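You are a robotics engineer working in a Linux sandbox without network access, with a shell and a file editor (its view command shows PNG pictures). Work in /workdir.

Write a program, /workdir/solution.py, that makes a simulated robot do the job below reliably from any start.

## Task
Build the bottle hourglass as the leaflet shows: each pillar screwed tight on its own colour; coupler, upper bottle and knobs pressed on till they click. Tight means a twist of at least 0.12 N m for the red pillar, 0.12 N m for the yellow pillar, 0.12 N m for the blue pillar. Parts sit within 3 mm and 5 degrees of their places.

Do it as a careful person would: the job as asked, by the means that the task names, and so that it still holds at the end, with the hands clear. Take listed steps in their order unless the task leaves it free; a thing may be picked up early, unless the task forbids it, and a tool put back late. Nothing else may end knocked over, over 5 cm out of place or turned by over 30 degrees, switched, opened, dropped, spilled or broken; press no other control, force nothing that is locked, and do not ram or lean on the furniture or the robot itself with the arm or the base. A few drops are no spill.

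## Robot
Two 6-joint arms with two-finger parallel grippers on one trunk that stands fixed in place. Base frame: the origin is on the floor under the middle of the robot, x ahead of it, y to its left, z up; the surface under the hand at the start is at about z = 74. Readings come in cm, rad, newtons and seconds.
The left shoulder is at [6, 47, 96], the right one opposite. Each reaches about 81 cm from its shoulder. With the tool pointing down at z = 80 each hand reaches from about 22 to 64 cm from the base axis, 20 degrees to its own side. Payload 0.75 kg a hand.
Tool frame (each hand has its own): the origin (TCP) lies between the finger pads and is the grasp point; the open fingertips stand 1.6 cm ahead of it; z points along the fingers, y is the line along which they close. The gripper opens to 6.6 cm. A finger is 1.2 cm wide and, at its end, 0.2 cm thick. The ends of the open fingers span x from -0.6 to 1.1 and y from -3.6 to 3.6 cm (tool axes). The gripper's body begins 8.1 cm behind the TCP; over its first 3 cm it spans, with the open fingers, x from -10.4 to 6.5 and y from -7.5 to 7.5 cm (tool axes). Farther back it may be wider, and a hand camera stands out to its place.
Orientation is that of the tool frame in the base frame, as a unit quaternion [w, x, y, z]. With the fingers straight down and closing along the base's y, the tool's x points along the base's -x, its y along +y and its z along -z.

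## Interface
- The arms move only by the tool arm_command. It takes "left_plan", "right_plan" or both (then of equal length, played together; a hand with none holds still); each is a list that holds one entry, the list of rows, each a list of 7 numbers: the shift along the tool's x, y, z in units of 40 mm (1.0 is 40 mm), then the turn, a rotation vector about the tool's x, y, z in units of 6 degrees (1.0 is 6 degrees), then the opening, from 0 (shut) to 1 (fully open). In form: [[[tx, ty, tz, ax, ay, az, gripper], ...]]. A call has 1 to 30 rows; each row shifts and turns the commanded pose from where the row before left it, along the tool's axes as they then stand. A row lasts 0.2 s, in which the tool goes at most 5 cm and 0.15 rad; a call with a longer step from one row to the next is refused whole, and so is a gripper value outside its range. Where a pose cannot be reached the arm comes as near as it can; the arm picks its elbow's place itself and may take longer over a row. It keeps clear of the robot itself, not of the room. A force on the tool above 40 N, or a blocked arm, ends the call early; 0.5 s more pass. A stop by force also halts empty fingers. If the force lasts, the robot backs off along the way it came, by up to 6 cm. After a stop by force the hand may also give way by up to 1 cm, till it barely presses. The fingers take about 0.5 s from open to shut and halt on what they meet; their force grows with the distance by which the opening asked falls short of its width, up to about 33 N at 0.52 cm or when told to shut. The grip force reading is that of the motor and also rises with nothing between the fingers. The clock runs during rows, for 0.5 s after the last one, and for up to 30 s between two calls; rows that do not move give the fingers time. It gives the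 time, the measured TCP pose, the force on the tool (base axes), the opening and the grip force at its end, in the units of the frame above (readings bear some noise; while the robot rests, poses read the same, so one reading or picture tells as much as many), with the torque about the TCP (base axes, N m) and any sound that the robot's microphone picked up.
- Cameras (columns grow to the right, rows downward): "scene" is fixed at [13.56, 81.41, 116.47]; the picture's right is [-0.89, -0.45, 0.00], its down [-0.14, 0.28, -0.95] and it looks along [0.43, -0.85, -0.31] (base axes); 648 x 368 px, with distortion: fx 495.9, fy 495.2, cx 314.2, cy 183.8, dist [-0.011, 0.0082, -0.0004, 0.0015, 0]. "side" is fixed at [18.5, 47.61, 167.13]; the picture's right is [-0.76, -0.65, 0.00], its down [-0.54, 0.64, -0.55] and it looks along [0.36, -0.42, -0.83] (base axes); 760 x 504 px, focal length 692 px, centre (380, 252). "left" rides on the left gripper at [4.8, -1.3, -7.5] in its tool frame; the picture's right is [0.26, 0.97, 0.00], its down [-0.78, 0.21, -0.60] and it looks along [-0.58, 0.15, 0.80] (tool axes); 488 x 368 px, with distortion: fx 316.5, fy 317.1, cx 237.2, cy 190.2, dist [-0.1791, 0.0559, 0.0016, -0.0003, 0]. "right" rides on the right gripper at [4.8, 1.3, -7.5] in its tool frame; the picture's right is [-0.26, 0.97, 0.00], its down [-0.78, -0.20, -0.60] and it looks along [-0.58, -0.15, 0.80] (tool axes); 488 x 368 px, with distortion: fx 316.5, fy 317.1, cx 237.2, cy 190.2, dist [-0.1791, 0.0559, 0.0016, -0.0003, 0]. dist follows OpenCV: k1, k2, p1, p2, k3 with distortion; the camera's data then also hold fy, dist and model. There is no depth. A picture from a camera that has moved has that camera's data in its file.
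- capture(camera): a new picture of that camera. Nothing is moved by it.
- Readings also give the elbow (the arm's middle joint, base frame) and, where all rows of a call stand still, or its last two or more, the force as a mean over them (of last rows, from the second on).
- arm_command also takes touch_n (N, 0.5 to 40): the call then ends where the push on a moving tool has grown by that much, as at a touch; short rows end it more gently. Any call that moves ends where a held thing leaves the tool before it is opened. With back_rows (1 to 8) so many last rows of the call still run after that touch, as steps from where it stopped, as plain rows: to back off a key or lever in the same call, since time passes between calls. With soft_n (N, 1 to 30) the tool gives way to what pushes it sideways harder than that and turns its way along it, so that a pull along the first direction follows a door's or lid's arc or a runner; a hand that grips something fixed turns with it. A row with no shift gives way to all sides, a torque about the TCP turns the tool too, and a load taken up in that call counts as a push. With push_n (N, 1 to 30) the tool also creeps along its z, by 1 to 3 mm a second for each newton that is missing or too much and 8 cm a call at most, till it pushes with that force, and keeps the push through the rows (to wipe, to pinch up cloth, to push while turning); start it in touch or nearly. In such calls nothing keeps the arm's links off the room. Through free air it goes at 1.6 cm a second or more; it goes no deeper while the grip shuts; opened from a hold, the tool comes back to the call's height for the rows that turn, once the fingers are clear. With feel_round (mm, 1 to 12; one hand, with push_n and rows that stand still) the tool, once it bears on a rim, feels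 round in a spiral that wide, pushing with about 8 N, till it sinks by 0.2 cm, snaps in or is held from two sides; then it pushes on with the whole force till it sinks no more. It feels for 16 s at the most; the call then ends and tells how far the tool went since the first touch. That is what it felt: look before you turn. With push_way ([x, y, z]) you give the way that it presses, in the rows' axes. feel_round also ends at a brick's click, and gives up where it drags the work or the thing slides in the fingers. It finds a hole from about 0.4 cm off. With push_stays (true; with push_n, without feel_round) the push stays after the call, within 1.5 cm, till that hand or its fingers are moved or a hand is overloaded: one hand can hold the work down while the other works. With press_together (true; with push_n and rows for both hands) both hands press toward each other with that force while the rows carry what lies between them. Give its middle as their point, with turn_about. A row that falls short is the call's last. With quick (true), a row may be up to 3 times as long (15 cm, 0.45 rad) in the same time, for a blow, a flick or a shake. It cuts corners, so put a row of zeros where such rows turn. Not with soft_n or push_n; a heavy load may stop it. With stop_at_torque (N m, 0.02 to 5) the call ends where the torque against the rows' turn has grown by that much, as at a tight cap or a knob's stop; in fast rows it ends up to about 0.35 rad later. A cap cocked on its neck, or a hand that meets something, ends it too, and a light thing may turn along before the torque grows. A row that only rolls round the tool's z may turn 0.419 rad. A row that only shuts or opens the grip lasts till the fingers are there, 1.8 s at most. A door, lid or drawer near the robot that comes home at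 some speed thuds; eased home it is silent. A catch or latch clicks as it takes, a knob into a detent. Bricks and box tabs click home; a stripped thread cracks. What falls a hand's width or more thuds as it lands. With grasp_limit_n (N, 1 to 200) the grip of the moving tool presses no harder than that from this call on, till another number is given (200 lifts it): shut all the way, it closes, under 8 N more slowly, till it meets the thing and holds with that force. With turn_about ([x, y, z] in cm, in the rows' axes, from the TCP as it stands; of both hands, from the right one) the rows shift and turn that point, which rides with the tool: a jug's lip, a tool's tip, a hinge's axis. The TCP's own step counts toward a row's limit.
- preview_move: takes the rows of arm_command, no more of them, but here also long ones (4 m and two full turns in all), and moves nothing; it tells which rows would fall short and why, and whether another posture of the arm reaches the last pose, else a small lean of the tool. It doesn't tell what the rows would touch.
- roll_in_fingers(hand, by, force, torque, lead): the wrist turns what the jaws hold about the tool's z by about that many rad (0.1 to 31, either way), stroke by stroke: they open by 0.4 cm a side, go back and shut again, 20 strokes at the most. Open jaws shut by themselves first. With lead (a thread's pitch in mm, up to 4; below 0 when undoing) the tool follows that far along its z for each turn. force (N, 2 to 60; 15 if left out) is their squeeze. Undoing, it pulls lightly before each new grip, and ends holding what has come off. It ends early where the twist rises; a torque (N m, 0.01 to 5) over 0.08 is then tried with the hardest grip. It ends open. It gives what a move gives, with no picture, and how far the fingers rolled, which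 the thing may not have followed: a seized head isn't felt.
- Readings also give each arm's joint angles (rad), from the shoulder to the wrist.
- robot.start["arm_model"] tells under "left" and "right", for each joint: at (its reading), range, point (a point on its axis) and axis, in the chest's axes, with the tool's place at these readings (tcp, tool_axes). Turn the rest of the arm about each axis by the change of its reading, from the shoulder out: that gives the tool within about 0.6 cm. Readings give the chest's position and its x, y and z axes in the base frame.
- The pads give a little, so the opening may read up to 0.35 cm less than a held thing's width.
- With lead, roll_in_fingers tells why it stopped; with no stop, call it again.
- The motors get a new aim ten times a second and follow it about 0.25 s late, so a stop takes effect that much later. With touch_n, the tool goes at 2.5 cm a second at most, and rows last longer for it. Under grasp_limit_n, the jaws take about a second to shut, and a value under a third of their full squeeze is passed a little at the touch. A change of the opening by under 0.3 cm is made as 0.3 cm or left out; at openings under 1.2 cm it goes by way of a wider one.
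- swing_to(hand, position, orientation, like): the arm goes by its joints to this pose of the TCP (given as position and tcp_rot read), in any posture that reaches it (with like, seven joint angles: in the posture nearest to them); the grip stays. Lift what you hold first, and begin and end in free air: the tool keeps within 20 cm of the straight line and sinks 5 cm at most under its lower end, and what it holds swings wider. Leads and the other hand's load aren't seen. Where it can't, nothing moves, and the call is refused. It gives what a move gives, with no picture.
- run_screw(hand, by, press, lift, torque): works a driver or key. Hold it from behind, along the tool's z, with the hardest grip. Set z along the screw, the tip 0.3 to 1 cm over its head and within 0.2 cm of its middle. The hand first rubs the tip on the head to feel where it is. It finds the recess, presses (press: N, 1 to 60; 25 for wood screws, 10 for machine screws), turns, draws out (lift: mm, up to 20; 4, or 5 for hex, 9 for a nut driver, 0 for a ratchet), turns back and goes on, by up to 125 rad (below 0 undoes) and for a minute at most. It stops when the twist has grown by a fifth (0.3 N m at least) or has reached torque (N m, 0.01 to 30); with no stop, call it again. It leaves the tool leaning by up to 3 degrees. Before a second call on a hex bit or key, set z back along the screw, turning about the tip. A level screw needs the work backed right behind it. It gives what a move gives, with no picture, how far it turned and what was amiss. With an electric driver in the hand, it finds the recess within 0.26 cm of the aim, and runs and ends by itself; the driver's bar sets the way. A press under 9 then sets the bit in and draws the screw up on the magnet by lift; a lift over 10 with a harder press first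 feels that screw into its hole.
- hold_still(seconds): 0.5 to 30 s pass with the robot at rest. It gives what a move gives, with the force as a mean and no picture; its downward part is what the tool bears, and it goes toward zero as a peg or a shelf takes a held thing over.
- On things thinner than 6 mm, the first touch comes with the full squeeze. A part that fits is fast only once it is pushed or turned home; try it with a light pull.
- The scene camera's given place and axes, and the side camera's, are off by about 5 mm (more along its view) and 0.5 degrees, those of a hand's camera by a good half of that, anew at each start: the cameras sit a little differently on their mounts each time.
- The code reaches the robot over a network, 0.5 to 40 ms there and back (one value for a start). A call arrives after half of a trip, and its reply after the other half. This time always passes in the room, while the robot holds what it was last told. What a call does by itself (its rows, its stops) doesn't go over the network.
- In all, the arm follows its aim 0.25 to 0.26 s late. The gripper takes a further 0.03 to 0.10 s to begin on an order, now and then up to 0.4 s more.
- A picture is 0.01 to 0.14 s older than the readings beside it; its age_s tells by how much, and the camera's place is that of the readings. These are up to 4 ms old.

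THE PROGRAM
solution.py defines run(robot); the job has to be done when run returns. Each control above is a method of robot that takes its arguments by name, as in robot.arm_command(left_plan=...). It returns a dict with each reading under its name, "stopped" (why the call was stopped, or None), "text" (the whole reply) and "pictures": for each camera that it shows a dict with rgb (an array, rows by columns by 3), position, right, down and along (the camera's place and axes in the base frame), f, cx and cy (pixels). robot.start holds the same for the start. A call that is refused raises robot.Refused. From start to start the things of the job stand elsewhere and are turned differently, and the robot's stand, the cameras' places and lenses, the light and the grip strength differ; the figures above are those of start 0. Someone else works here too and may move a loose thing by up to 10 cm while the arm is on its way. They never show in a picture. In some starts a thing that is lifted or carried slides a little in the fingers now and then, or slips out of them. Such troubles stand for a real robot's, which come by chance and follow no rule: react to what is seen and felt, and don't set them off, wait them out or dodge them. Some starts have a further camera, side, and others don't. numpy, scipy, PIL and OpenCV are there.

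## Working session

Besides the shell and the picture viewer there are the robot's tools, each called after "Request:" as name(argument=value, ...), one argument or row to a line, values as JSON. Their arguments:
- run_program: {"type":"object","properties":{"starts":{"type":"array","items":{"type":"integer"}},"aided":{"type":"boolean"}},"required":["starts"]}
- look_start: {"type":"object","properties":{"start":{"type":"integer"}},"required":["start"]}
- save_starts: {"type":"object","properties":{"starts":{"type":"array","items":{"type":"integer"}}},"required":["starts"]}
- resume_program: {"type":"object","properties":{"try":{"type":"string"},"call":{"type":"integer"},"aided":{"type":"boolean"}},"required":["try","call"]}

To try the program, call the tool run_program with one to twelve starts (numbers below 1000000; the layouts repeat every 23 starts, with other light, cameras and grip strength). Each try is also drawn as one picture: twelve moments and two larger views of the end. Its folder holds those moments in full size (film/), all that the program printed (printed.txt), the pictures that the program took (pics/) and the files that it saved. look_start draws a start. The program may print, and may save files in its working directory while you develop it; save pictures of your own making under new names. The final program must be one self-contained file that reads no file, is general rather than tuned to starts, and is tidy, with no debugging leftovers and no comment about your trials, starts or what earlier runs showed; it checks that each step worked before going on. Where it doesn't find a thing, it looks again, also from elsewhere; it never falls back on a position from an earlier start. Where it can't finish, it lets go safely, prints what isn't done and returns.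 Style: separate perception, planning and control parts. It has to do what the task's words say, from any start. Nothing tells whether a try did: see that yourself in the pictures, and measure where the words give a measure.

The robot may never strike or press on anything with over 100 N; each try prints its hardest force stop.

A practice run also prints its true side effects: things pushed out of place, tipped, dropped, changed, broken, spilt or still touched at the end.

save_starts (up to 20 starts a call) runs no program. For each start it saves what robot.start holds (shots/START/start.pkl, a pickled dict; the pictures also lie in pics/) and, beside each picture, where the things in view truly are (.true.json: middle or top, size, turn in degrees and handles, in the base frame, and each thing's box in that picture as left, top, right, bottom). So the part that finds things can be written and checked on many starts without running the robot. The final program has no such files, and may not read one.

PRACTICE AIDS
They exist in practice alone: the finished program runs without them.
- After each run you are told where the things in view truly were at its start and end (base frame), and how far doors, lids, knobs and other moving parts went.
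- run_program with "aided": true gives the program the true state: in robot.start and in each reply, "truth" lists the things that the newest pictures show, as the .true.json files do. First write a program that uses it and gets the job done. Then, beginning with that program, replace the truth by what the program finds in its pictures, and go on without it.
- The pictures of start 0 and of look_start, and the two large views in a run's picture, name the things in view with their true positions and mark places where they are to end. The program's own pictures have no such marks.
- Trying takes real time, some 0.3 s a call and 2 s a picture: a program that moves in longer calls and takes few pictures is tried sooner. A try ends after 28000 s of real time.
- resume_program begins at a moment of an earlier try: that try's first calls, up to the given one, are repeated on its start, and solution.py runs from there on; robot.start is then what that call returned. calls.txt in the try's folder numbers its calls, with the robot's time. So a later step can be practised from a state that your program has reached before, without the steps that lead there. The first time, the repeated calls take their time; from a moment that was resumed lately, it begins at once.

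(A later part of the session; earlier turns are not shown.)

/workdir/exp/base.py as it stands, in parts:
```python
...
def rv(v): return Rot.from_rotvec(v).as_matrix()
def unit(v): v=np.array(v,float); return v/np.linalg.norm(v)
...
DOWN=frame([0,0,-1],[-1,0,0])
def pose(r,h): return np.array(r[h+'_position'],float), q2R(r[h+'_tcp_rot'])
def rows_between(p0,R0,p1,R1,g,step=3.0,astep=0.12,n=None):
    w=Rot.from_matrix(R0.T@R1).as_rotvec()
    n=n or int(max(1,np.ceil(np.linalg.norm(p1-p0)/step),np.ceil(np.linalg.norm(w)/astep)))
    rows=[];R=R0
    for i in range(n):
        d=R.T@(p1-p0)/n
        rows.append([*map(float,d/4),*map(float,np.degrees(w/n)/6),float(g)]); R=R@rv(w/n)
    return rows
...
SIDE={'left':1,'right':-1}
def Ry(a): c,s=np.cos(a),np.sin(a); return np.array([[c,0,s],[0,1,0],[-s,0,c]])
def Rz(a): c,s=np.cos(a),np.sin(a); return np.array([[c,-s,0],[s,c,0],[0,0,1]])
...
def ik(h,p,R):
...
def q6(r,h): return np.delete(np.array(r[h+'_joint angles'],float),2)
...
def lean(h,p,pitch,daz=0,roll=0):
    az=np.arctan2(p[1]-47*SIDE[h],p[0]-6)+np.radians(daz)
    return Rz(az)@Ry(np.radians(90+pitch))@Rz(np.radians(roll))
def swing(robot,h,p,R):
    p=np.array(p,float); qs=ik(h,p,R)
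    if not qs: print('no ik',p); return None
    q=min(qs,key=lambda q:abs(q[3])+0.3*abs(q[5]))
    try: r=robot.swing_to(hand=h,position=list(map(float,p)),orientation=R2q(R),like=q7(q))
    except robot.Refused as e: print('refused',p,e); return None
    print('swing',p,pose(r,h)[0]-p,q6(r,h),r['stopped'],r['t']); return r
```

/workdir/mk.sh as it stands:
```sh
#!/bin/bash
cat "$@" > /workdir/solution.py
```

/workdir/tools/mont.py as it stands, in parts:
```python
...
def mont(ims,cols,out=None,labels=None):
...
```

View /workdir/v/a.png

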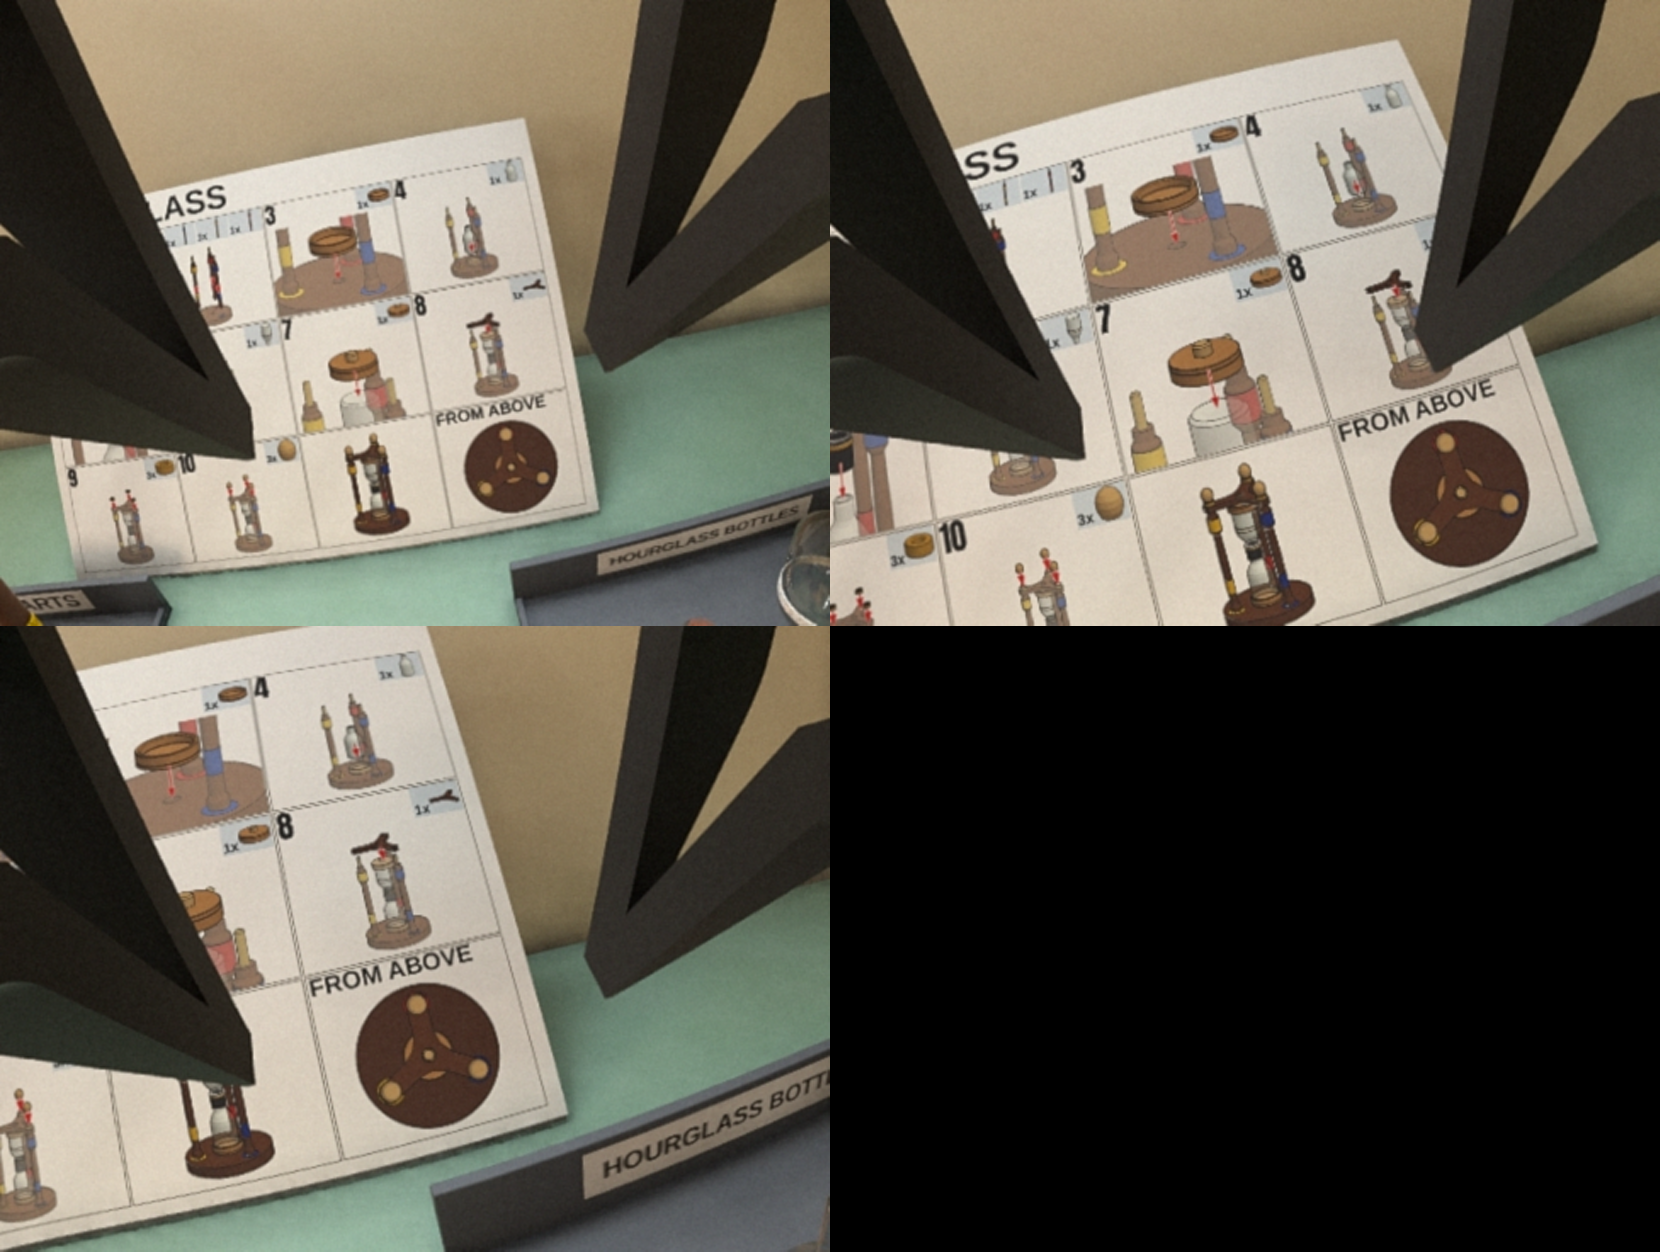

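View /workdir/v/b.png

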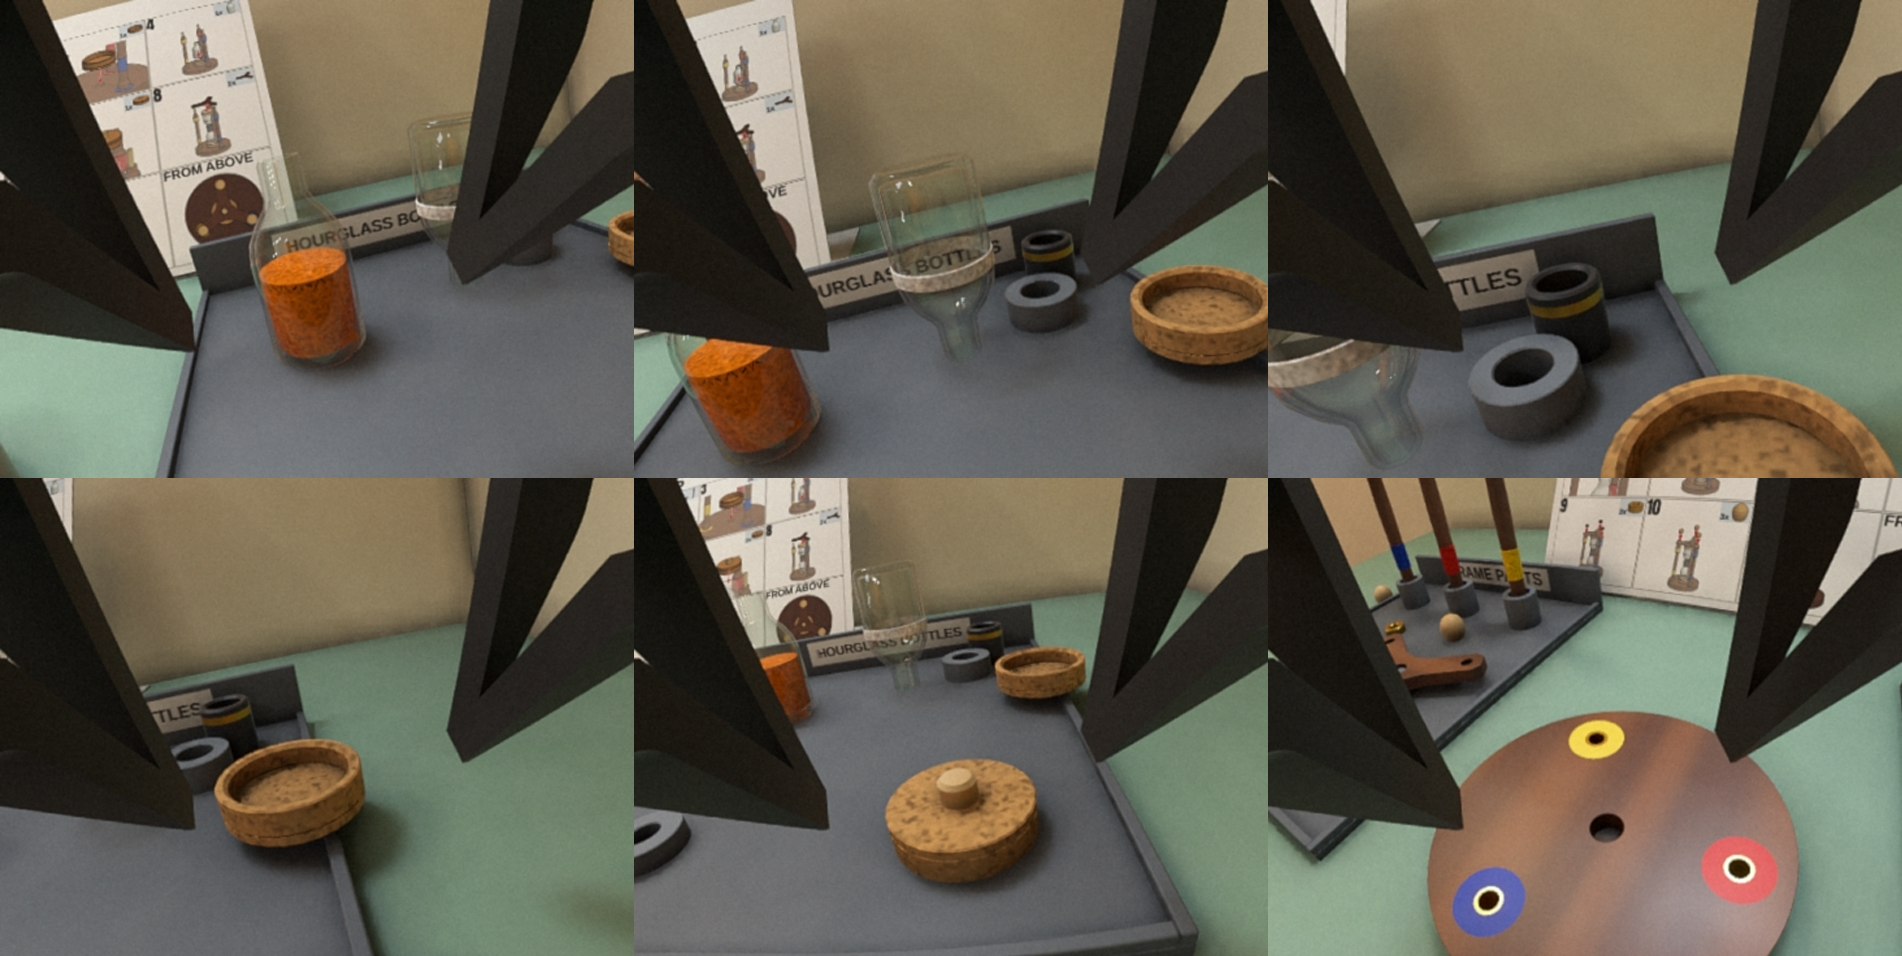

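View /workdir/v/c.png

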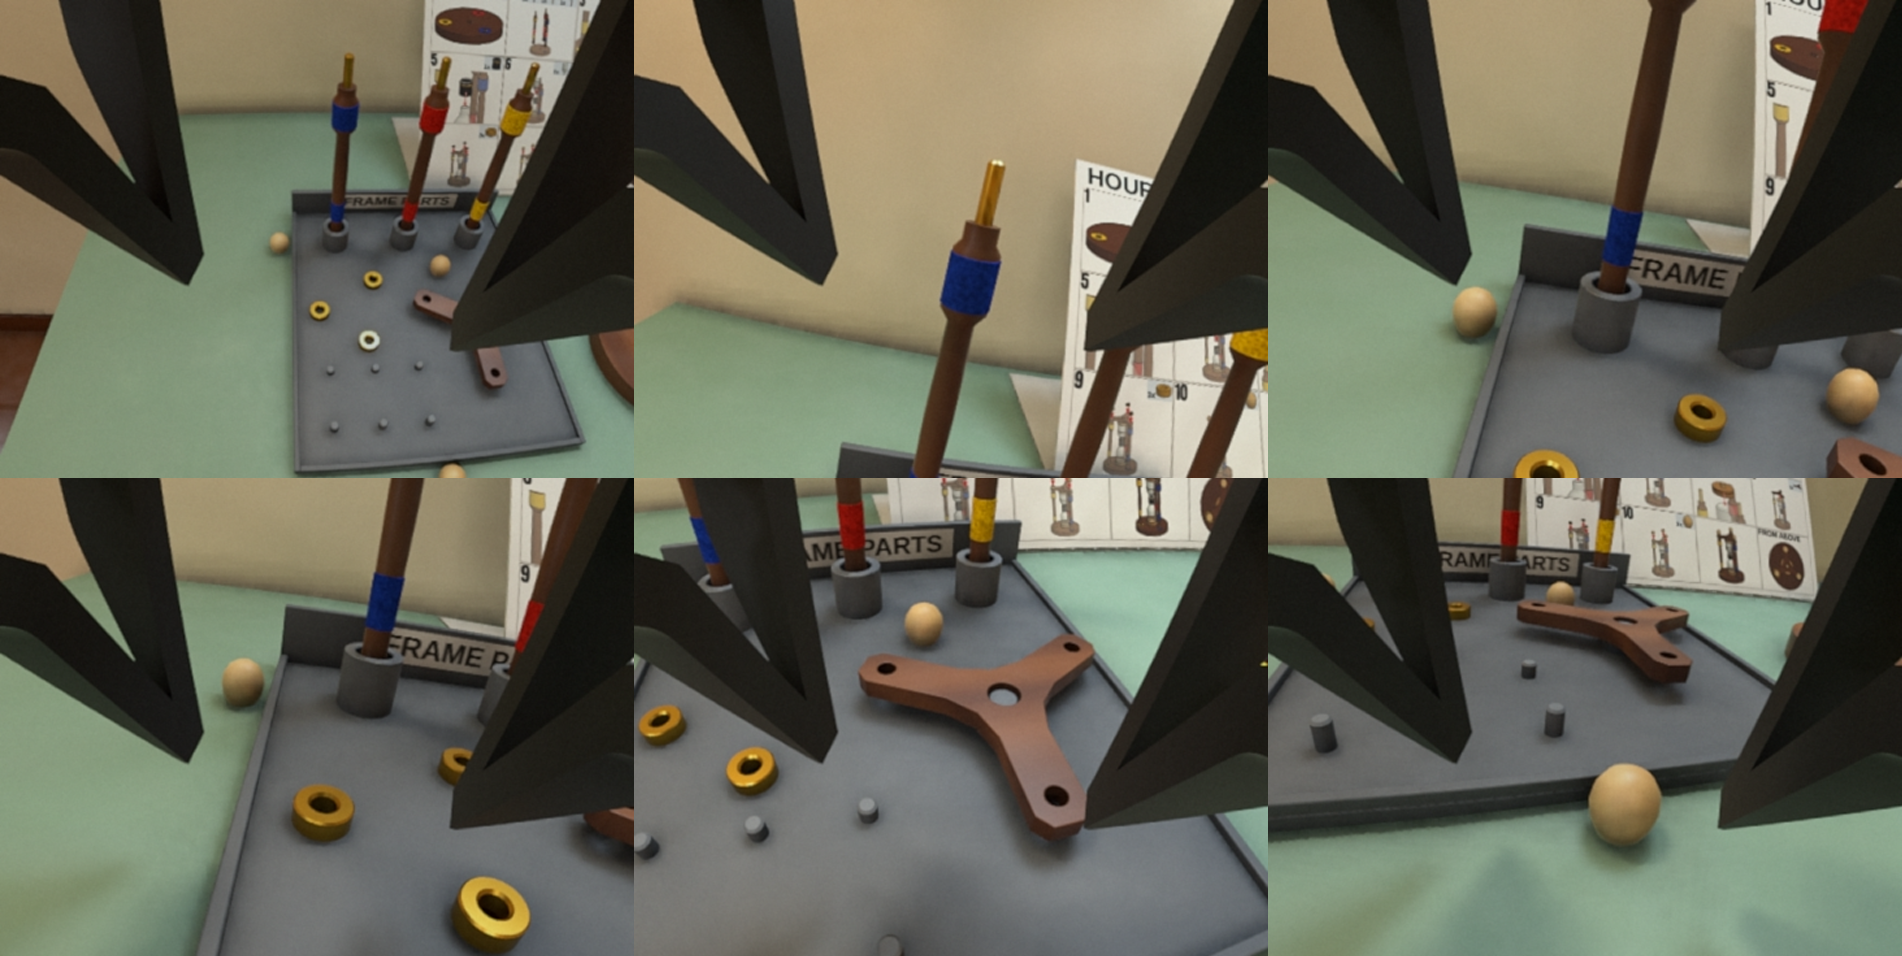

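```bash
cd /workdir
cat > /tmp/t.py <<'E'
exec(open('exp/base.py').read())
for s in range(0,40,3):
  r=pickle.load(open(f'shots/{s}/start.pkl','rb'))
  for h in SIDE:
    p,R=pose(r,h);c=r['pictures'][h]
    print(s,h,R.T@(c['position']-p),R.T@c['along'],R.T@c['right'],c['rgb'].shape,c['f'],c['fy'],c['cx'],c['cy'],np.round(c['dist'],3).tolist())
E
python3 /tmp/t.py | head -16
cat > exp/e2.py <<'E'
def run(robot):
    T={t['name']:t for t in robot.start['truth']}
    c=np.array(T['hourglass foot']['centre']); rng=np.random.default_rng(int(c[0]*10))
    log=[]
    def clean(r): return {k:v for k,v in r.items() if k not in('pictures','text','truth')}
    swing(robot,'left',[25,50,110],DOWN)
    for h in ['right','left']:
        n=0;cur=None
        while n<22:
            pitch=rng.uniform(45,100); daz=rng.uniform(-50,50); roll=rng.uniform(-90,90) if pitch>70 else rng.uniform(-20,20)
            if n%5==4: pitch=rng.uniform(0,45); roll=180+rng.uniform(-40,40)
            R=lean(h,c,pitch,daz,roll); s=SIDE[h]
            view=R@unit(np.array([-0.58,0.15*s,0.8])+[rng.uniform(0,.3),rng.uniform(-.05,.05),0])
            cam=c+[0,0,1]-view*rng.uniform(20,36); p=cam-R@[4.8,-1.3*s,-7.5]
            pts=np.array([p+R@v for v in [[0,0,2],[6.5,7.5,-8],[6.5,-7.5,-8],[-10.4,7.5,-8],[-10.4,-7.5,-8],[-10.4,0,-15],[0,0,-20]]])
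            if pts[:,2].min()<86 or pts[:,0].max()>57 or pts[:,0].min()<14: continue
            qs=ik(h,p,R)
            if not qs or qs[0][2]<0.5: continue
            r=swing(robot,h,p,R)
            if not r: continue
            r=robot.arm_command(**{h+'_plan':[[[0,0,0,0,0,0,1]]*3]})
            pic=robot.capture(camera=h)['pictures'][h]
            log.append(dict(h=h,cmd=(p,R),r=clean(r),pic=pic)); n+=1
            if n%4==0:
                for k in range(5):
                    p1=p+rng.normal(size=3)*[0.2,0.4,1][k%3]; R1=R@rv(rng.normal(size=3)*[0.005,0.02,0.05][k%3])
                    r=robot.arm_command(**{h+'_plan':[rows_between(p,R,p1,R1,1)+[[0,0,0,0,0,0,1]]*2]}); p,R=p1,R1
                    log.append(dict(h=h,cmd=(p,R),r=clean(r),pic=robot.capture(camera=h)['pictures'][h] if k>=2 else None,small=True))
        swing(robot,h,[25,50*SIDE[h],110],DOWN)
    pickle.dump(dict(log=log,truth=robot.start['truth']),open('log.pkl','wb'))
E
./mk.sh exp/base.py exp/e2.py
```

```text
0 left [ 4.81 -1.33 -7.55] [-0.58  0.15  0.8 ] [0.25 0.97 0.  ] (368, 488, 3) 316.5 317.1 237.2 190.2 [-0.179, 0.056, 0.002, -0.0, 0.0]
0 right [ 4.8   1.33 -7.43] [-0.58 -0.16  0.8 ] [-0.26  0.97  0.  ] (368, 488, 3) 316.5 317.1 237.2 190.2 [-0.179, 0.056, 0.002, -0.0, 0.0]
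3 left [ 4.85 -1.25 -7.57] [-0.58  0.15  0.8 ] [0.26 0.97 0.  ] (368, 488, 3) 316.5 317.1 237.2 190.2 [-0.179, 0.056, 0.002, -0.0, 0.0]
3 right [ 4.83  1.24 -7.41] [-0.58 -0.15  0.8 ] [-0.26  0.97 -0.  ] (368, 488, 3) 316.5 317.1 237.2 190.2 [-0.179, 0.056, 0.002, -0.0, 0.0]
6 left [ 4.85 -1.23 -7.6 ] [-0.58  0.15  0.8 ] [0.26 0.97 0.  ] (368, 488, 3) 316.5 317.1 237.2 190.2 [-0.179, 0.056, 0.002, -0.0, 0.0]
6 right [ 4.81  1.23 -7.44] [-0.58 -0.15  0.8 ] [-0.26  0.97  0.  ] (368, 488, 3) 316.5 317.1 237.2 190.2 [-0.179, 0.056, 0.002, -0.0, 0.0]
9 left [ 4.84 -1.29 -7.55] [-0.58  0.15  0.8 ] [ 0.26  0.97 -0.  ] (368, 488, 3) 316.5 317.1 237.2 190.2 [-0.179, 0.056, 0.002, -0.0, 0.0]
9 right [ 4.78  1.29 -7.45] [-0.58 -0.15  0.8 ] [-0.26  0.97 -0.  ] (368, 488, 3) 316.5 317.1 237.2 190.2 [-0.179, 0.056, 0.002, -0.0, 0.0]
12 left [ 4.85 -1.25 -7.55] [-0.58  0.15  0.8 ] [ 0.26  0.97 -0.  ] (368, 488, 3) 316.5 317.1 237.2 190.2 [-0.179, 0.056, 0.002, -0.0, 0.0]
12 right [ 4.83  1.26 -7.42] [-0.57 -0.15  0.8 ] [-0.26  0.97 -0.  ] (368, 488, 3) 316.5 317.1 237.2 190.2 [-0.179, 0.056, 0.002, -0.0, 0.0]
15 left [ 4.84 -1.2  -7.57] [-0.58  0.15  0.8 ] [ 0.26  0.97 -0.  ] (368, 488, 3) 316.5 317.1 237.2 190.2 [-0.179, 0.056, 0.002, -0.0, 0.0]
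15 right [ 4.86  1.26 -7.41] [-0.58 -0.15  0.8 ] [-0.26  0.97 -0.  ] (368, 488, 3) 316.5 317.1 237.2 190.2 [-0.179, 0.056, 0.002, -0.0, 0.0]
18 left [ 4.79 -1.33 -7.55] [-0.58  0.15  0.8 ] [0.26 0.97 0.  ] (368, 488, 3) 316.5 317.1 237.2 190.2 [-0.179, 0.056, 0.002, -0.0, 0.0]
18 right [ 4.84  1.3  -7.44] [-0.58 -0.15  0.8 ] [-0.26  0.97  0.  ] (368, 488, 3) 316.5 317.1 237.2 190.2 [-0.179, 0.056, 0.002, -0.0, 0.0]
21 left [ 4.83 -1.21 -7.6 ] [-0.58  0.15  0.8 ] [0.26 0.97 0.  ] (368, 488, 3) 316.5 317.1 237.2 190.2 [-0.179, 0.056, 0.002, -0.0, 0.0]
21 right [ 4.84  1.25 -7.41] [-0.58 -0.15  0.8 ] [-0.26  0.97 -0.  ] (368, 488, 3) 316.5 317.1 237.2 190.2 [-0.179, 0.056, 0.002, -0.0, 0.0]
```

Request:
run_program(
  starts=[0,1,23],
  aided=true,
)

```text
start 0: the program ran to its end; ended at 197 s after 215 calls; force stops 0; side effects: none; picture: runs/005_start0/film.png
truly, at the start (base frame, cm): hourglass foot middle [48.5, -2.0, 75.1], turned -175.0 degrees; brass collar middle [55.7, 34.2, 75.0], turned -33.0 degrees; brass collar middle [52.1, 29.6, 75.0], turned 156.0 degrees; brass collar middle [59.3, 28.3, 75.0], turned 40.0 degrees; three-armed yoke middle [51.6, 18.5, 76.0], turned 90.0 degrees; cork cup middle [56.2, -39.0, 75.7], turned 158.0 degrees; cork cup middle [44.2, -34.7, 75.7], turned -88.0 degrees; sand-filled mini bottle middle [58.0, -21.0, 79.1], turned -74.0 degrees; red pillar middle [65.0, 24.0, 86.0], turned -90.0 degrees; ball knob middle [60.5, 20.6, 75.7], turned -84.0 degrees; yellow pillar middle [65.0, 16.0, 86.0], turned -90.0 degrees; ball knob middle [39.0, 24.1, 75.1], turned 58.0 degrees; blue pillar middle [65.0, 32.0, 86.0], turned -90.0 degrees; ball knob middle [64.8, 38.4, 75.1], turned -118.0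 degrees; neck coupler middle [64.7, -35.6, 76.1], turned -172.0 degrees; empty mini bottle middle [60.6, -29.7, 79.1], turned -83.0 degrees
truly, at the end (base frame, cm): hourglass foot middle [48.5, -2.0, 75.1], turned -175.0 degrees; brass collar middle [55.7, 34.2, 75.0], turned -33.0 degrees; brass collar middle [52.1, 29.6, 75.0], turned 156.0 degrees; brass collar middle [59.3, 28.3, 75.0], turned 40.0 degrees; three-armed yoke middle [51.6, 18.5, 76.0], turned 90.0 degrees; cork cup middle [56.2, -39.0, 75.7], turned 158.0 degrees; cork cup middle [44.2, -34.7, 75.7], turned -88.0 degrees; sand-filled mini bottle middle [58.0, -21.0, 79.1], turned -74.0 degrees; red pillar middle [65.0, 24.0, 86.0], turned -90.0 degrees; ball knob middle [60.5, 20.6, 75.7], turned -84.0 degrees; yellow pillar middle [65.0, 16.0, 86.0], turned -90.0 degrees; ball knob middle [39.0, 24.1, 75.1], turned 58.0 degrees; blue pillar middle [65.0, 32.0, 86.0], turned -90.0 degrees; ball knob middle [64.8, 38.4, 75.1], turned -118.0 degrees; neck coupler middle [64.7, -35.6, 76.1], turned -172.0 degrees; empty mini bottle middle [60.6, -29.7, 79.1], turned -83.0 degrees
1.7 ] [ 0.78  0.39  1.77 -0.43  0.24 -2.4 ] None 83.9
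swing [ 38.67 -12.04  93.6 ] [-0.21 -0.71 -1.94] [ 0.81  0.27  1.73  0.02  0.82 -0.41] None 93.0
swing [40.74 -9.69 99.38] [ 0.04 -0.35 -0.96] [ 0.82  0.69  0.79 -0.01  1.8  -0.3 ] None 95.9
swing [ 25. -50. 110.] [ 0.08  0.06 -0.15] [-0.15 -0.53  1.94 -0.    1.75 -0.16] None 99.0
swing [46.96 11.36 88.45] [-0.5   0.46 -1.04] [ 0.58  0.58  1.41  0.46  0.97 -1.55] None 101.0
swing [37.6  10.38 94.5 ] [-0.03  0.1  -1.61] [ 0.95  0.39  1.49 -0.24  1.14 -0.48] None 103.6
swing [35.35 -0.4  99.22] [ 0.04  0.42 -1.11] [0.98 0.62 0.92 0.08 1.44 0.96] None 106.5
swing [33.39 13.47 88.8 ] [-0.34  0.1  -1.15] [ 0.82  0.14  2.22  0.84  0.21 -0.97] None 109.8
swing [34.16  5.34 92.74] [-0.    0.61 -0.9 ] [ 1.27  0.37  1.91 -1.4   0.85 -1.02] None 119.7
swing [40.06  2.69 90.33] [-0.4   0.31 -1.02] [0.9  0.69 1.09 0.05 1.25 0.12] None 123.1
swing [28.36  6.12 91.1 ] [ 0.06  0.35 -1.38] [ 1.2   0.3   1.79 -0.44  0.82  0.86] None 125.8
swing [34.72  3.07 95.11] [-0.24  0.29 -0.97] [0.98 0.6  1.07 0.02 1.45 0.47] None 128.4
swing [31.22  2.59 93.37] [-0.04  0.18 -1.75] [ 1.14  0.38  1.58 -0.3   0.87  0.8 ] None 136.2
swing [41.9  -1.8  96.87] [-0.45  0.3  -1.32] [ 1.04  0.46  1.49 -0.64  0.51 -2.75] None 140.6
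swing [43.92 12.09 89.9 ] [-0.23  0.01 -0.6 ] [ 0.75  0.45  1.52 -0.01  0.9  -0.94] None 143.7
swing [45.77  4.75 89.02] [-0.29  0.53 -1.15] [ 0.81  0.74  1.04  0.02  1.18 -0.94] None 146.1
swing [30.63 12.75 88.39] [ 0.08  0.33 -1.04] [ 0.97  0.12  2.29 -0.77  0.1   0.69] None 154.7
swing [47.83 14.17 97.48] [-0.33  0.06 -1.01] [ 0.68  0.59  1.03 -0.02  1.46 -1.16] None 158.0
swing [47.49  7.9  94.47] [-0.15 -0.09 -1.84] [ 0.69  0.38  1.82 -1.5  -0.19 -1.62] None 161.7
swing [43.27 16.53 90.34] [-0.66  0.25 -1.82] [ 0.5   0.37  1.77  0.64  0.83 -1.49] None 165.9
swing [39.88 10.45 89.07] [-0.31  0.47 -0.89] [ 0.73  0.46  1.55  0.27  0.98 -0.37] None 174.1
swing [33.29  3.11 92.42] [-0.31  0.62 -2.29] [ 1.12  0.47  1.48 -0.32  1.    0.64] None 176.6
swing [38.9   8.87 98.23] [-0.22  0.17 -0.98] [ 0.88  0.61  0.96 -0.05  1.67 -0.35] None 179.2
swing [37.15  0.42 93.38] [ 0.07  0.28 -1.94] [ 1.2   0.49  1.61 -1.09  0.75 -2.1 ] None 182.3
swing [43.13  3.01 88.04] [-0.46  0.39 -1.07] [ 0.84  0.72  1.12  0.11  1.11 -0.24] None 191.1
swing [28.72 -1.04 94.23] [-0.08  0.07 -1.94] [ 1.27  0.5   1.38 -0.44  1.07  1.11] None 193.8
swing [ 25.  50. 110.] [ 0.2  -0.03 -0.32] [-0.15 -0.53  1.94 -0.01  1.74 -0.15] None 197.2

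start 1: the program ran to its end; ended at 204 s after 215 calls; force stops 0; side effects: none; picture: runs/005_start1/film.png
truly, at the start (base frame, cm): hourglass foot middle [46.3, -2.0, 75.1], turned -107.0 degrees; brass collar middle [39.4, 27.0, 74.4], turned -173.0 degrees; brass collar middle [62.0, 28.3, 75.0], turned 112.0 degrees; brass collar middle [62.1, 20.5, 75.0], turned -175.0 degrees; three-armed yoke middle [51.6, 18.5, 76.0], turned 90.0 degrees; cork cup middle [49.1, -38.7, 75.7], turned -164.0 degrees; cork cup middle [40.9, -34.2, 75.7], turned -103.0 degrees; sand-filled mini bottle middle [56.4, -28.7, 79.1], turned 117.0 degrees; red pillar middle [65.0, 24.0, 86.0], turned -90.0 degrees; ball knob middle [53.0, 34.9, 75.7], turned -78.0 degrees; yellow pillar middle [65.0, 16.0, 86.0], turned -90.0 degrees; ball knob middle [57.3, 32.0, 75.7], turned 155.0 degrees; blue pillar middle [65.0, 32.0, 86.0], turned -90.0 degrees; ball knob middle [46.7, 27.3, 75.7], turned 76.0 degrees; neck coupler middle [46.4, -22.9, 76.1], turned -8.0 degrees; empty mini bottle middle [58.1, -38.3, 79.1], turned -103.0 degrees
truly, at the end (base frame, cm): hourglass foot middle [46.3, -2.0, 75.1], turned -107.0 degrees; brass collar middle [39.4, 27.0, 74.4], turned -173.0 degrees; brass collar middle [62.0, 28.3, 75.0], turned 112.0 degrees; brass collar middle [62.1, 20.5, 75.0], turned -175.0 degrees; three-armed yoke middle [51.6, 18.5, 76.0], turned 90.0 degrees; cork cup middle [49.1, -38.7, 75.7], turned -164.0 degrees; cork cup middle [40.9, -34.2, 75.7], turned -103.0 degrees; sand-filled mini bottle middle [56.4, -28.7, 79.1], turned 117.0 degrees; red pillar middle [65.0, 24.0, 86.0], turned -90.0 degrees; ball knob middle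 [53.0, 34.9, 75.7], turned -78.0 degrees; yellow pillar middle [65.0, 16.0, 86.0], turned -90.0 degrees; ball knob middle [57.3, 32.0, 75.7], turned 155.0 degrees; blue pillar middle [65.0, 32.0, 86.0], turned -90.0 degrees; ball knob middle [46.7, 27.3, 75.7], turned 76.0 degrees; neck coupler middle [46.4, -22.9, 76.1], turned -8.0 degrees; empty mini bottle middle [58.1, -38.3, 79.1], turned -103.0 degrees
 -0.01 -1.07] [ 0.62  0.09  2.4  -0.45 -0.49 -2.88] None 84.9
swing [32.23 -7.98 92.73] [-0.06 -0.68 -0.9 ] [ 1.03  0.21  1.85 -0.21  0.69  0.41] None 94.5
swing [28.57 -5.64 94.74] [-0.06 -0.58 -0.91] [ 1.08  0.29  1.61 -0.05  1.05  0.8 ] None 96.8
swing [ 25. -50. 110.] [ 0.2   0.11 -0.2 ] [-0.15 -0.53  1.94 -0.    1.74 -0.15] None 100.0
swing [42.99  8.2  97.05] [-0.23  0.19 -1.01] [ 0.81  0.72  0.81 -0.    1.66 -0.72] None 102.1
swing [36.17 13.74 94.63] [-0.15  0.04 -1.32] [ 0.73  0.22  1.76  0.28  0.94 -0.53] None 105.0
swing [31.3   4.76 89.03] [-0.3   0.69 -1.01] [ 1.12  0.37  1.74 -0.34  0.74  0.52] None 107.6
swing [43.73 11.88 93.48] [-0.52  0.32 -1.05] [ 0.72  0.41  1.48  0.1   1.   -1.45] None 110.9
swing [48.94  9.52 98.03] [-0.55  0.02 -1.2 ] [0.54 0.42 1.49 0.8  0.81 1.85] None 120.9
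swing [35.69  4.54 93.42] [-0.21  0.45 -1.01] [0.95 0.51 1.29 0.01 1.23 0.04] None 124.1
swing [28.16 -2.97 89.03] [-0.02  0.14 -0.5 ] [ 1.26  0.59  1.33 -0.34  1.01  1.32] None 126.8
swing [35.7  -4.96 89.16] [-0.27  0.39 -1.26] [ 1.11  0.9   0.76 -0.18  1.38  1.24] None 129.3
swing [39.65  4.77 90.16] [-0.33  0.15 -1.98] [ 0.87  0.54  1.41  0.09  0.93 -0.44] None 138.2
swing [43.18  2.52 94.02] [ 0.09  0.27 -1.98] [ 0.88  0.41  1.73  2.97 -0.15 -0.  ] None 143.2
swing [33.99  2.51 95.2 ] [-0.09  0.43 -1.06] [1.   0.56 1.15 0.01 1.35 0.57] None 148.4
swing [44.27  5.36 95.05] [-0.34  0.07 -1.1 ] [ 0.83  0.9   0.54 -0.    1.74 -1.09] None 151.5
swing [32.05 11.77 92.09] [ 0.04  0.23 -1.27] [ 0.99  0.22  1.83 -0.19  0.87  0.01] None 160.5
swing [40.95 11.49 88.58] [-0.7   0.35 -0.96] [ 0.6   0.4   1.8   0.82  0.74 -1.2 ] None 163.5
swing [31.61 10.69 95.01] [ 0.1   0.12 -1.06] [ 1.17  0.07  2.32  1.15 -0.55  2.12] None 167.8
swing [37.02 -4.73 94.92] [-0.45  0.24 -1.29] [ 1.05  0.71  0.92 -0.05  1.21  1.61] None 171.6
swing [32.24 12.44 90.05] [-0.28  0.09 -1.19] [ 0.89  0.18  2.    0.15  0.59 -0.12] None 180.2
swing [32.3   6.28 90.68] [-0.21  0.63 -0.91] [0.96 0.34 1.69 0.11 0.85 0.34] None 182.4
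swing [31.59 15.09 88.97] [-0.24  0.04 -1.04] [ 0.82  0.1   2.19  0.41  0.39 -0.55] None 184.9
swing [37.02 13.62 95.68] [ 0.07  0.2  -1.05] [ 1.04  0.09  2.25 -1.85  0.56 -0.55] None 189.3
swing [34.93 -1.32 92.5 ] [-0.44  0.32 -1.11] [ 1.12  0.67  1.07 -0.26  1.27  0.44] None 198.7
swing [32.46  3.15 93.01] [-0.22  0.02 -1.69] [ 1.09  0.47  1.42 -0.17  1.08  0.29] None 200.9
swing [ 25.  50. 110.] [ 0.2  -0.04 -0.2 ] [-0.15 -0.53  1.94 -0.    1.74 -0.15] None 204.2

start 23: the program ran to its end; ended at 197 s after 215 calls; force stops 0; side effects: none; picture: runs/005_start23/film.png
truly, at the start (base frame, cm): hourglass foot middle [48.5, -2.0, 75.1], turned -175.0 degrees; brass collar middle [55.7, 34.2, 75.0], turned -33.0 degrees; brass collar middle [52.1, 29.6, 75.0], turned 156.0 degrees; brass collar middle [59.3, 28.3, 75.0], turned 40.0 degrees; three-armed yoke middle [51.6, 18.5, 76.0], turned 90.0 degrees; cork cup middle [56.2, -39.0, 75.7], turned 158.0 degrees; cork cup middle [44.2, -34.7, 75.7], turned -88.0 degrees; sand-filled mini bottle middle [58.0, -21.0, 79.1], turned -74.0 degrees; red pillar middle [65.0, 24.0, 86.0], turned -90.0 degrees; ball knob middle [60.5, 20.6, 75.7], turned -84.0 degrees; yellow pillar middle [65.0, 16.0, 86.0], turned -90.0 degrees; ball knob middle [39.0, 24.1, 75.1], turned 58.0 degrees; blue pillar middle [65.0, 32.0, 86.0], turned -90.0 degrees; ball knob middle [64.8, 38.4, 75.1], turned -118.0 degrees; neck coupler middle [64.7, -35.6, 76.1], turned -172.0 degrees; empty mini bottle middle [60.6, -29.7, 79.1], turned -83.0 degrees
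truly, at the end (base frame, cm): hourglass foot middle [48.5, -2.0, 75.1], turned -175.0 degrees; brass collar middle [55.7, 34.2, 75.0], turned -33.0 degrees; brass collar middle [52.1, 29.6, 75.0], turned 156.0 degrees; brass collar middle [59.3, 28.3, 75.0], turned 40.0 degrees; three-armed yoke middle [51.6, 18.5, 76.0], turned 90.0 degrees; cork cup middle [56.2, -39.0, 75.7], turned 158.0 degrees; cork cup middle [44.2, -34.7, 75.7], turned -88.0 degrees; sand-filled mini bottle middle [58.0, -21.0, 79.1], turned -74.0 degrees; red pillar middle [65.0, 24.0, 86.0], turned -90.0 degrees; ball knob middle [60.5, 20.6, 75.7], turned -84.0 degrees; yellow pillar middle [65.0, 16.0, 86.0], turned -90.0 degrees; ball knob middle [39.0, 24.1, 75.1], turned 58.0 degrees; blue pillar middle [65.0, 32.0, 86.0], turned -90.0 degrees; ball knob middle [64.8, 38.4, 75.1], turned -118.0 degrees; neck coupler middle [64.7, -35.6, 76.1], turned -172.0 degrees; empty mini bottle middle [60.6, -29.7, 79.1], turned -83.0 degrees
1.81] [ 0.78  0.39  1.77 -0.43  0.25 -2.41] None 83.5
swing [ 38.67 -12.04  93.6 ] [-0.26 -0.72 -2.  ] [ 0.81  0.27  1.73  0.02  0.83 -0.41] None 92.5
swing [40.74 -9.69 99.38] [ 0.02 -0.41 -1.03] [ 0.82  0.69  0.79 -0.01  1.81 -0.3 ] None 95.4
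swing [ 25. -50. 110.] [ 0.17  0.05 -0.13] [-0.15 -0.53  1.93 -0.    1.75 -0.16] None 98.6
swing [46.96 11.36 88.45] [-0.54  0.43 -1.07] [ 0.58  0.58  1.41  0.47  0.97 -1.56] None 100.5
swing [37.6  10.38 94.5 ] [-0.03  0.11 -1.66] [ 0.95  0.4   1.49 -0.24  1.14 -0.47] None 103.2
swing [35.35 -0.4  99.22] [ 0.07  0.39 -1.11] [0.98 0.62 0.92 0.08 1.44 0.96] None 106.0
swing [33.39 13.47 88.8 ] [-0.36  0.07 -1.16] [ 0.82  0.14  2.22  0.86  0.21 -0.99] None 109.3
swing [34.16  5.34 92.74] [-0.06  0.57 -0.9 ] [ 1.27  0.37  1.91 -1.4   0.85 -1.02] None 119.4
swing [40.06  2.69 90.33] [-0.39  0.33 -1.1 ] [0.9  0.69 1.08 0.05 1.25 0.11] None 123.0
swing [28.36  6.12 91.1 ] [-0.03  0.28 -1.41] [ 1.2   0.3   1.79 -0.44  0.82  0.86] None 125.6
swing [34.72  3.07 95.11] [-0.28  0.29 -0.97] [0.98 0.6  1.07 0.03 1.45 0.46] None 128.2
swing [31.22  2.59 93.37] [-0.1   0.25 -1.73] [ 1.14  0.38  1.59 -0.3   0.87  0.79] None 136.1
swing [41.9  -1.8  96.87] [-0.41  0.31 -1.34] [ 1.04  0.46  1.49 -0.64  0.51 -2.75] None 140.5
swing [43.92 12.09 89.9 ] [-0.17  0.01 -0.58] [ 0.75  0.45  1.52 -0.01  0.9  -0.94] None 143.6
swing [45.77  4.75 89.02] [-0.23  0.57 -1.13] [ 0.8   0.75  1.04  0.03  1.18 -0.94] None 146.0
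swing [30.63 12.75 88.39] [ 0.1   0.31 -1.02] [ 0.97  0.12  2.28 -0.73  0.1   0.64] None 154.6
swing [47.83 14.17 97.48] [-0.34  0.1  -1.03] [ 0.67  0.59  1.02 -0.02  1.47 -1.16] None 158.0
swing [47.49  7.9  94.47] [-0.18 -0.01 -1.88] [ 0.69  0.38  1.83 -1.5  -0.19 -1.62] None 161.7
swing [43.27 16.53 90.34] [-0.6   0.34 -1.92] [ 0.5   0.37  1.77  0.63  0.82 -1.49] None 165.9
swing [39.88 10.45 89.07] [-0.28  0.5  -0.92] [ 0.73  0.46  1.55  0.28  0.97 -0.38] None 174.1
swing [33.29  3.11 92.42] [-0.35  0.61 -2.36] [ 1.12  0.47  1.49 -0.33  1.    0.64] None 176.6
swing [38.9   8.87 98.23] [-0.22  0.16 -0.98] [ 0.88  0.61  0.96 -0.05  1.67 -0.35] None 179.2
swing [37.15  0.42 93.38] [ 0.09  0.34 -1.96] [ 1.2   0.49  1.62 -1.09  0.75 -2.09] None 182.3
swing [43.13  3.01 88.04] [-0.45  0.32 -1.1 ] [ 0.84  0.73  1.11  0.11  1.12 -0.24] None 191.2
swing [28.72 -1.04 94.23] [-0.05  0.25 -1.95] [ 1.27  0.5   1.39 -0.44  1.06  1.11] None 194.0
swing [ 25.  50. 110.] [ 0.2  -0.07 -0.26] [-0.15 -0.53  1.94 -0.    1.74 -0.15] None 197.4
```

```bash
cd /workdir; ls runs/*
```

```text
runs/003_start0:
calls.txt
film
film.png
pics
printed.txt
solution.py

runs/004_start0:
calls.txt
film
film.png
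pics
printed.txt
solution.py

runs/005_start0:
calls.txt
film
film.png
log.pkl
pics
printed.txt
solution.py

runs/005_start1:
calls.txt
film
film.png
log.pkl
pics
printed.txt
solution.py

runs/005_start23:
calls.txt
film
film.png
log.pkl
pics
printed.txt
solution.py
```

```bash
cd /workdir
cat > /tmp/t.py <<'E'
exec(open('exp/base.py').read())
import PIL.Image, PIL.ImageDraw
rows=[]
for s in [0,1,23]:
  L=pickle.load(open(f'runs/005_start{s}/log.pkl','rb'))['log']; prev={}
  for e in L:
    h=e['h'];q=q6(e['r'],h);qs=ik(h,*e['cmd'])
    if not qs: continue
    qc=min(qs,key=lambda x:abs(x-q).max()); 
    if h in prev: rows.append((s,h,q,qc,prev[h],e.get('small',False),e['r'][h+'_mean force'],e['r'][h+'_wrist_torque']))
    prev[h]=(q,qc)
def grav(h,q):
    # lever arms of elbow, wrist, hand about each joint
    s=SIDE[h]; A=Rz(-s*q[0]); S=np.array([6,47.*s,96]); E=S+A@Ry(q[1]+0.1963)@[0,0,30.58]; F=A@Ry(q[1]+q[2]); W=E+F@[0,0,30.]
    G=F@Rz(-s*q[3]); R=G@Ry(q[4])@Rz(-s*q[5])
    ax=[np.array([0,0,-s]),A[:,1],A[:,1],-s*F[:,2],G[:,1],-s*R[:,2]]; g=np.array([0,0,-1.])
    vec=[(E-S,2),(W-E,3),(R[:,2]*10,6),(R[:,0]*10,6)]
    return np.array([[ax[j]@np.cross(v,g) if j<n else 0 for v,n in vec] for j in range(6)])
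np.set_printoptions(precision=4)
for j in range(6):
  for s in [0,1,23]:
    X=[];Y=[]
    for (ss,h,q,qc,(qp,qcp),small,f,t) in rows:
        if ss!=s or abs(q[j]-qp[j])<0.004 or abs(q[4])<0.25: continue
        G=grav(h,q)[j]; X.append([*G,np.sign(q[j]-qp[j])*(not small),np.sign(q[j]-qp[j])*small]);Y.append(q[j]-qc[j])
    X=np.array(X);Y=np.array(Y);c=np.linalg.lstsq(X,Y,rcond=1e-6)[0]
    print('joint',j,s,len(Y),c*1000,'rms',(Y-X@c).std()*1000,'raw',Y.std()*1000)
E
python3 /tmp/t.py
```

```text
joint 0 0 54 [ 0.      0.      0.      0.     -4.1802 -4.4328] rms 1.6684716917145646 raw 4.580026037815564
joint 0 1 60 [ 0.      0.      0.      0.     -3.5393 -3.8951] rms 1.637816331787654 raw 3.9613156671771392
joint 0 23 53 [ 0.      0.      0.      0.     -3.8018 -3.6721] rms 1.85129063332863 raw 4.197874674679122
joint 1 0 59 [  0.2825   0.351    1.2667  -0.223   -9.6028 -11.8864] rms 5.543371417990377 raw 12.0346342898573
joint 1 1 67 [  0.5061   0.3977  -0.1187  -0.1114 -12.4495 -13.0075] rms 3.319055683181724 raw 12.265011876279162
joint 1 23 56 [  0.5308   0.2814   0.6485  -0.2089 -11.2239 -11.8708] rms 4.133799959306582 raw 11.815719367014212
joint 2 0 70 [ 0.      0.5843 -1.5397  0.3477 -6.3465 -8.3183] rms 5.879233065354511 raw 10.261571175080903
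joint 2 1 79 [ 0.      0.2206  0.8884  0.003  -9.41   -8.4876] rms 5.695169897579659 raw 10.174438622953282
joint 2 23 64 [ 0.      0.4319 -0.3557  0.2034 -6.904  -8.891 ] rms 3.4212200193224653 raw 8.82941702131198
joint 3 0 67 [ 0.      0.      0.9512 -0.0916 -2.0478 -2.0883] rms 3.7877578412752317 raw 5.256792646567816
joint 3 1 74 [ 0.      0.      0.7291 -0.1733 -1.7545 -1.1516] rms 4.781641375666129 raw 5.410818773510214
joint 3 23 71 [ 0.     -0.      0.7571 -0.1184 -2.6056  0.1518] rms 4.802561278294095 raw 5.834394975925898
joint 4 0 72 [ 0.     -0.      1.2097  0.1384 -1.1681 -1.7809] rms 4.00602411221799 raw 5.124472771883287
joint 4 1 84 [ 0.      0.      0.2627 -0.2943 -1.8621 -1.8129] rms 4.238363808699008 raw 4.776994998148122
joint 4 23 73 [ 0.      0.      0.7729 -0.0282 -1.5037 -2.0516] rms 3.3314670750440425 raw 4.132040368258401
joint 5 0 70 [ 0.      0.      0.      0.2026 -4.766  -3.8915] rms 4.408825753397634 raw 6.137134173729071
joint 5 1 76 [ 0.     -0.      0.      0.318  -4.2808 -5.9652] rms 5.333265044715081 raw 7.392082298029196
joint 5 23 71 [ 0.      0.     -0.     -0.4033 -4.298  -2.5398] rms 5.391628492371895 raw 6.560700527310391
```

```bash
cd /workdir; python3 - <<'E'
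import cv2,sys
sys.path.insert(0,'tools'); from mont import mont
P='runs/004_start0/pics/'
def c(f,x,y,w,s): 
    i=cv2.rotate(cv2.imread(P+f+'.png'),cv2.ROTATE_180); i=i[max(0,y-w):y+w,max(0,x-w):x+w]; return cv2.resize(i,(s,s),interpolation=cv2.INTER_CUBIC)
mont([c('027_left',262,195,85,500),c('032_left',375,335,33,500),c('036_left',275,250,42,500),c('014_right',210,270,80,500),c('019_right',252,262,70,500),c('012_right',230,198,90,500),c('021_right',362,300,40,500),c('034_left',315,230,55,500),c('010_right',240,200,90,500)],3,'v/a.png')
E
```

```text
(no output)
```

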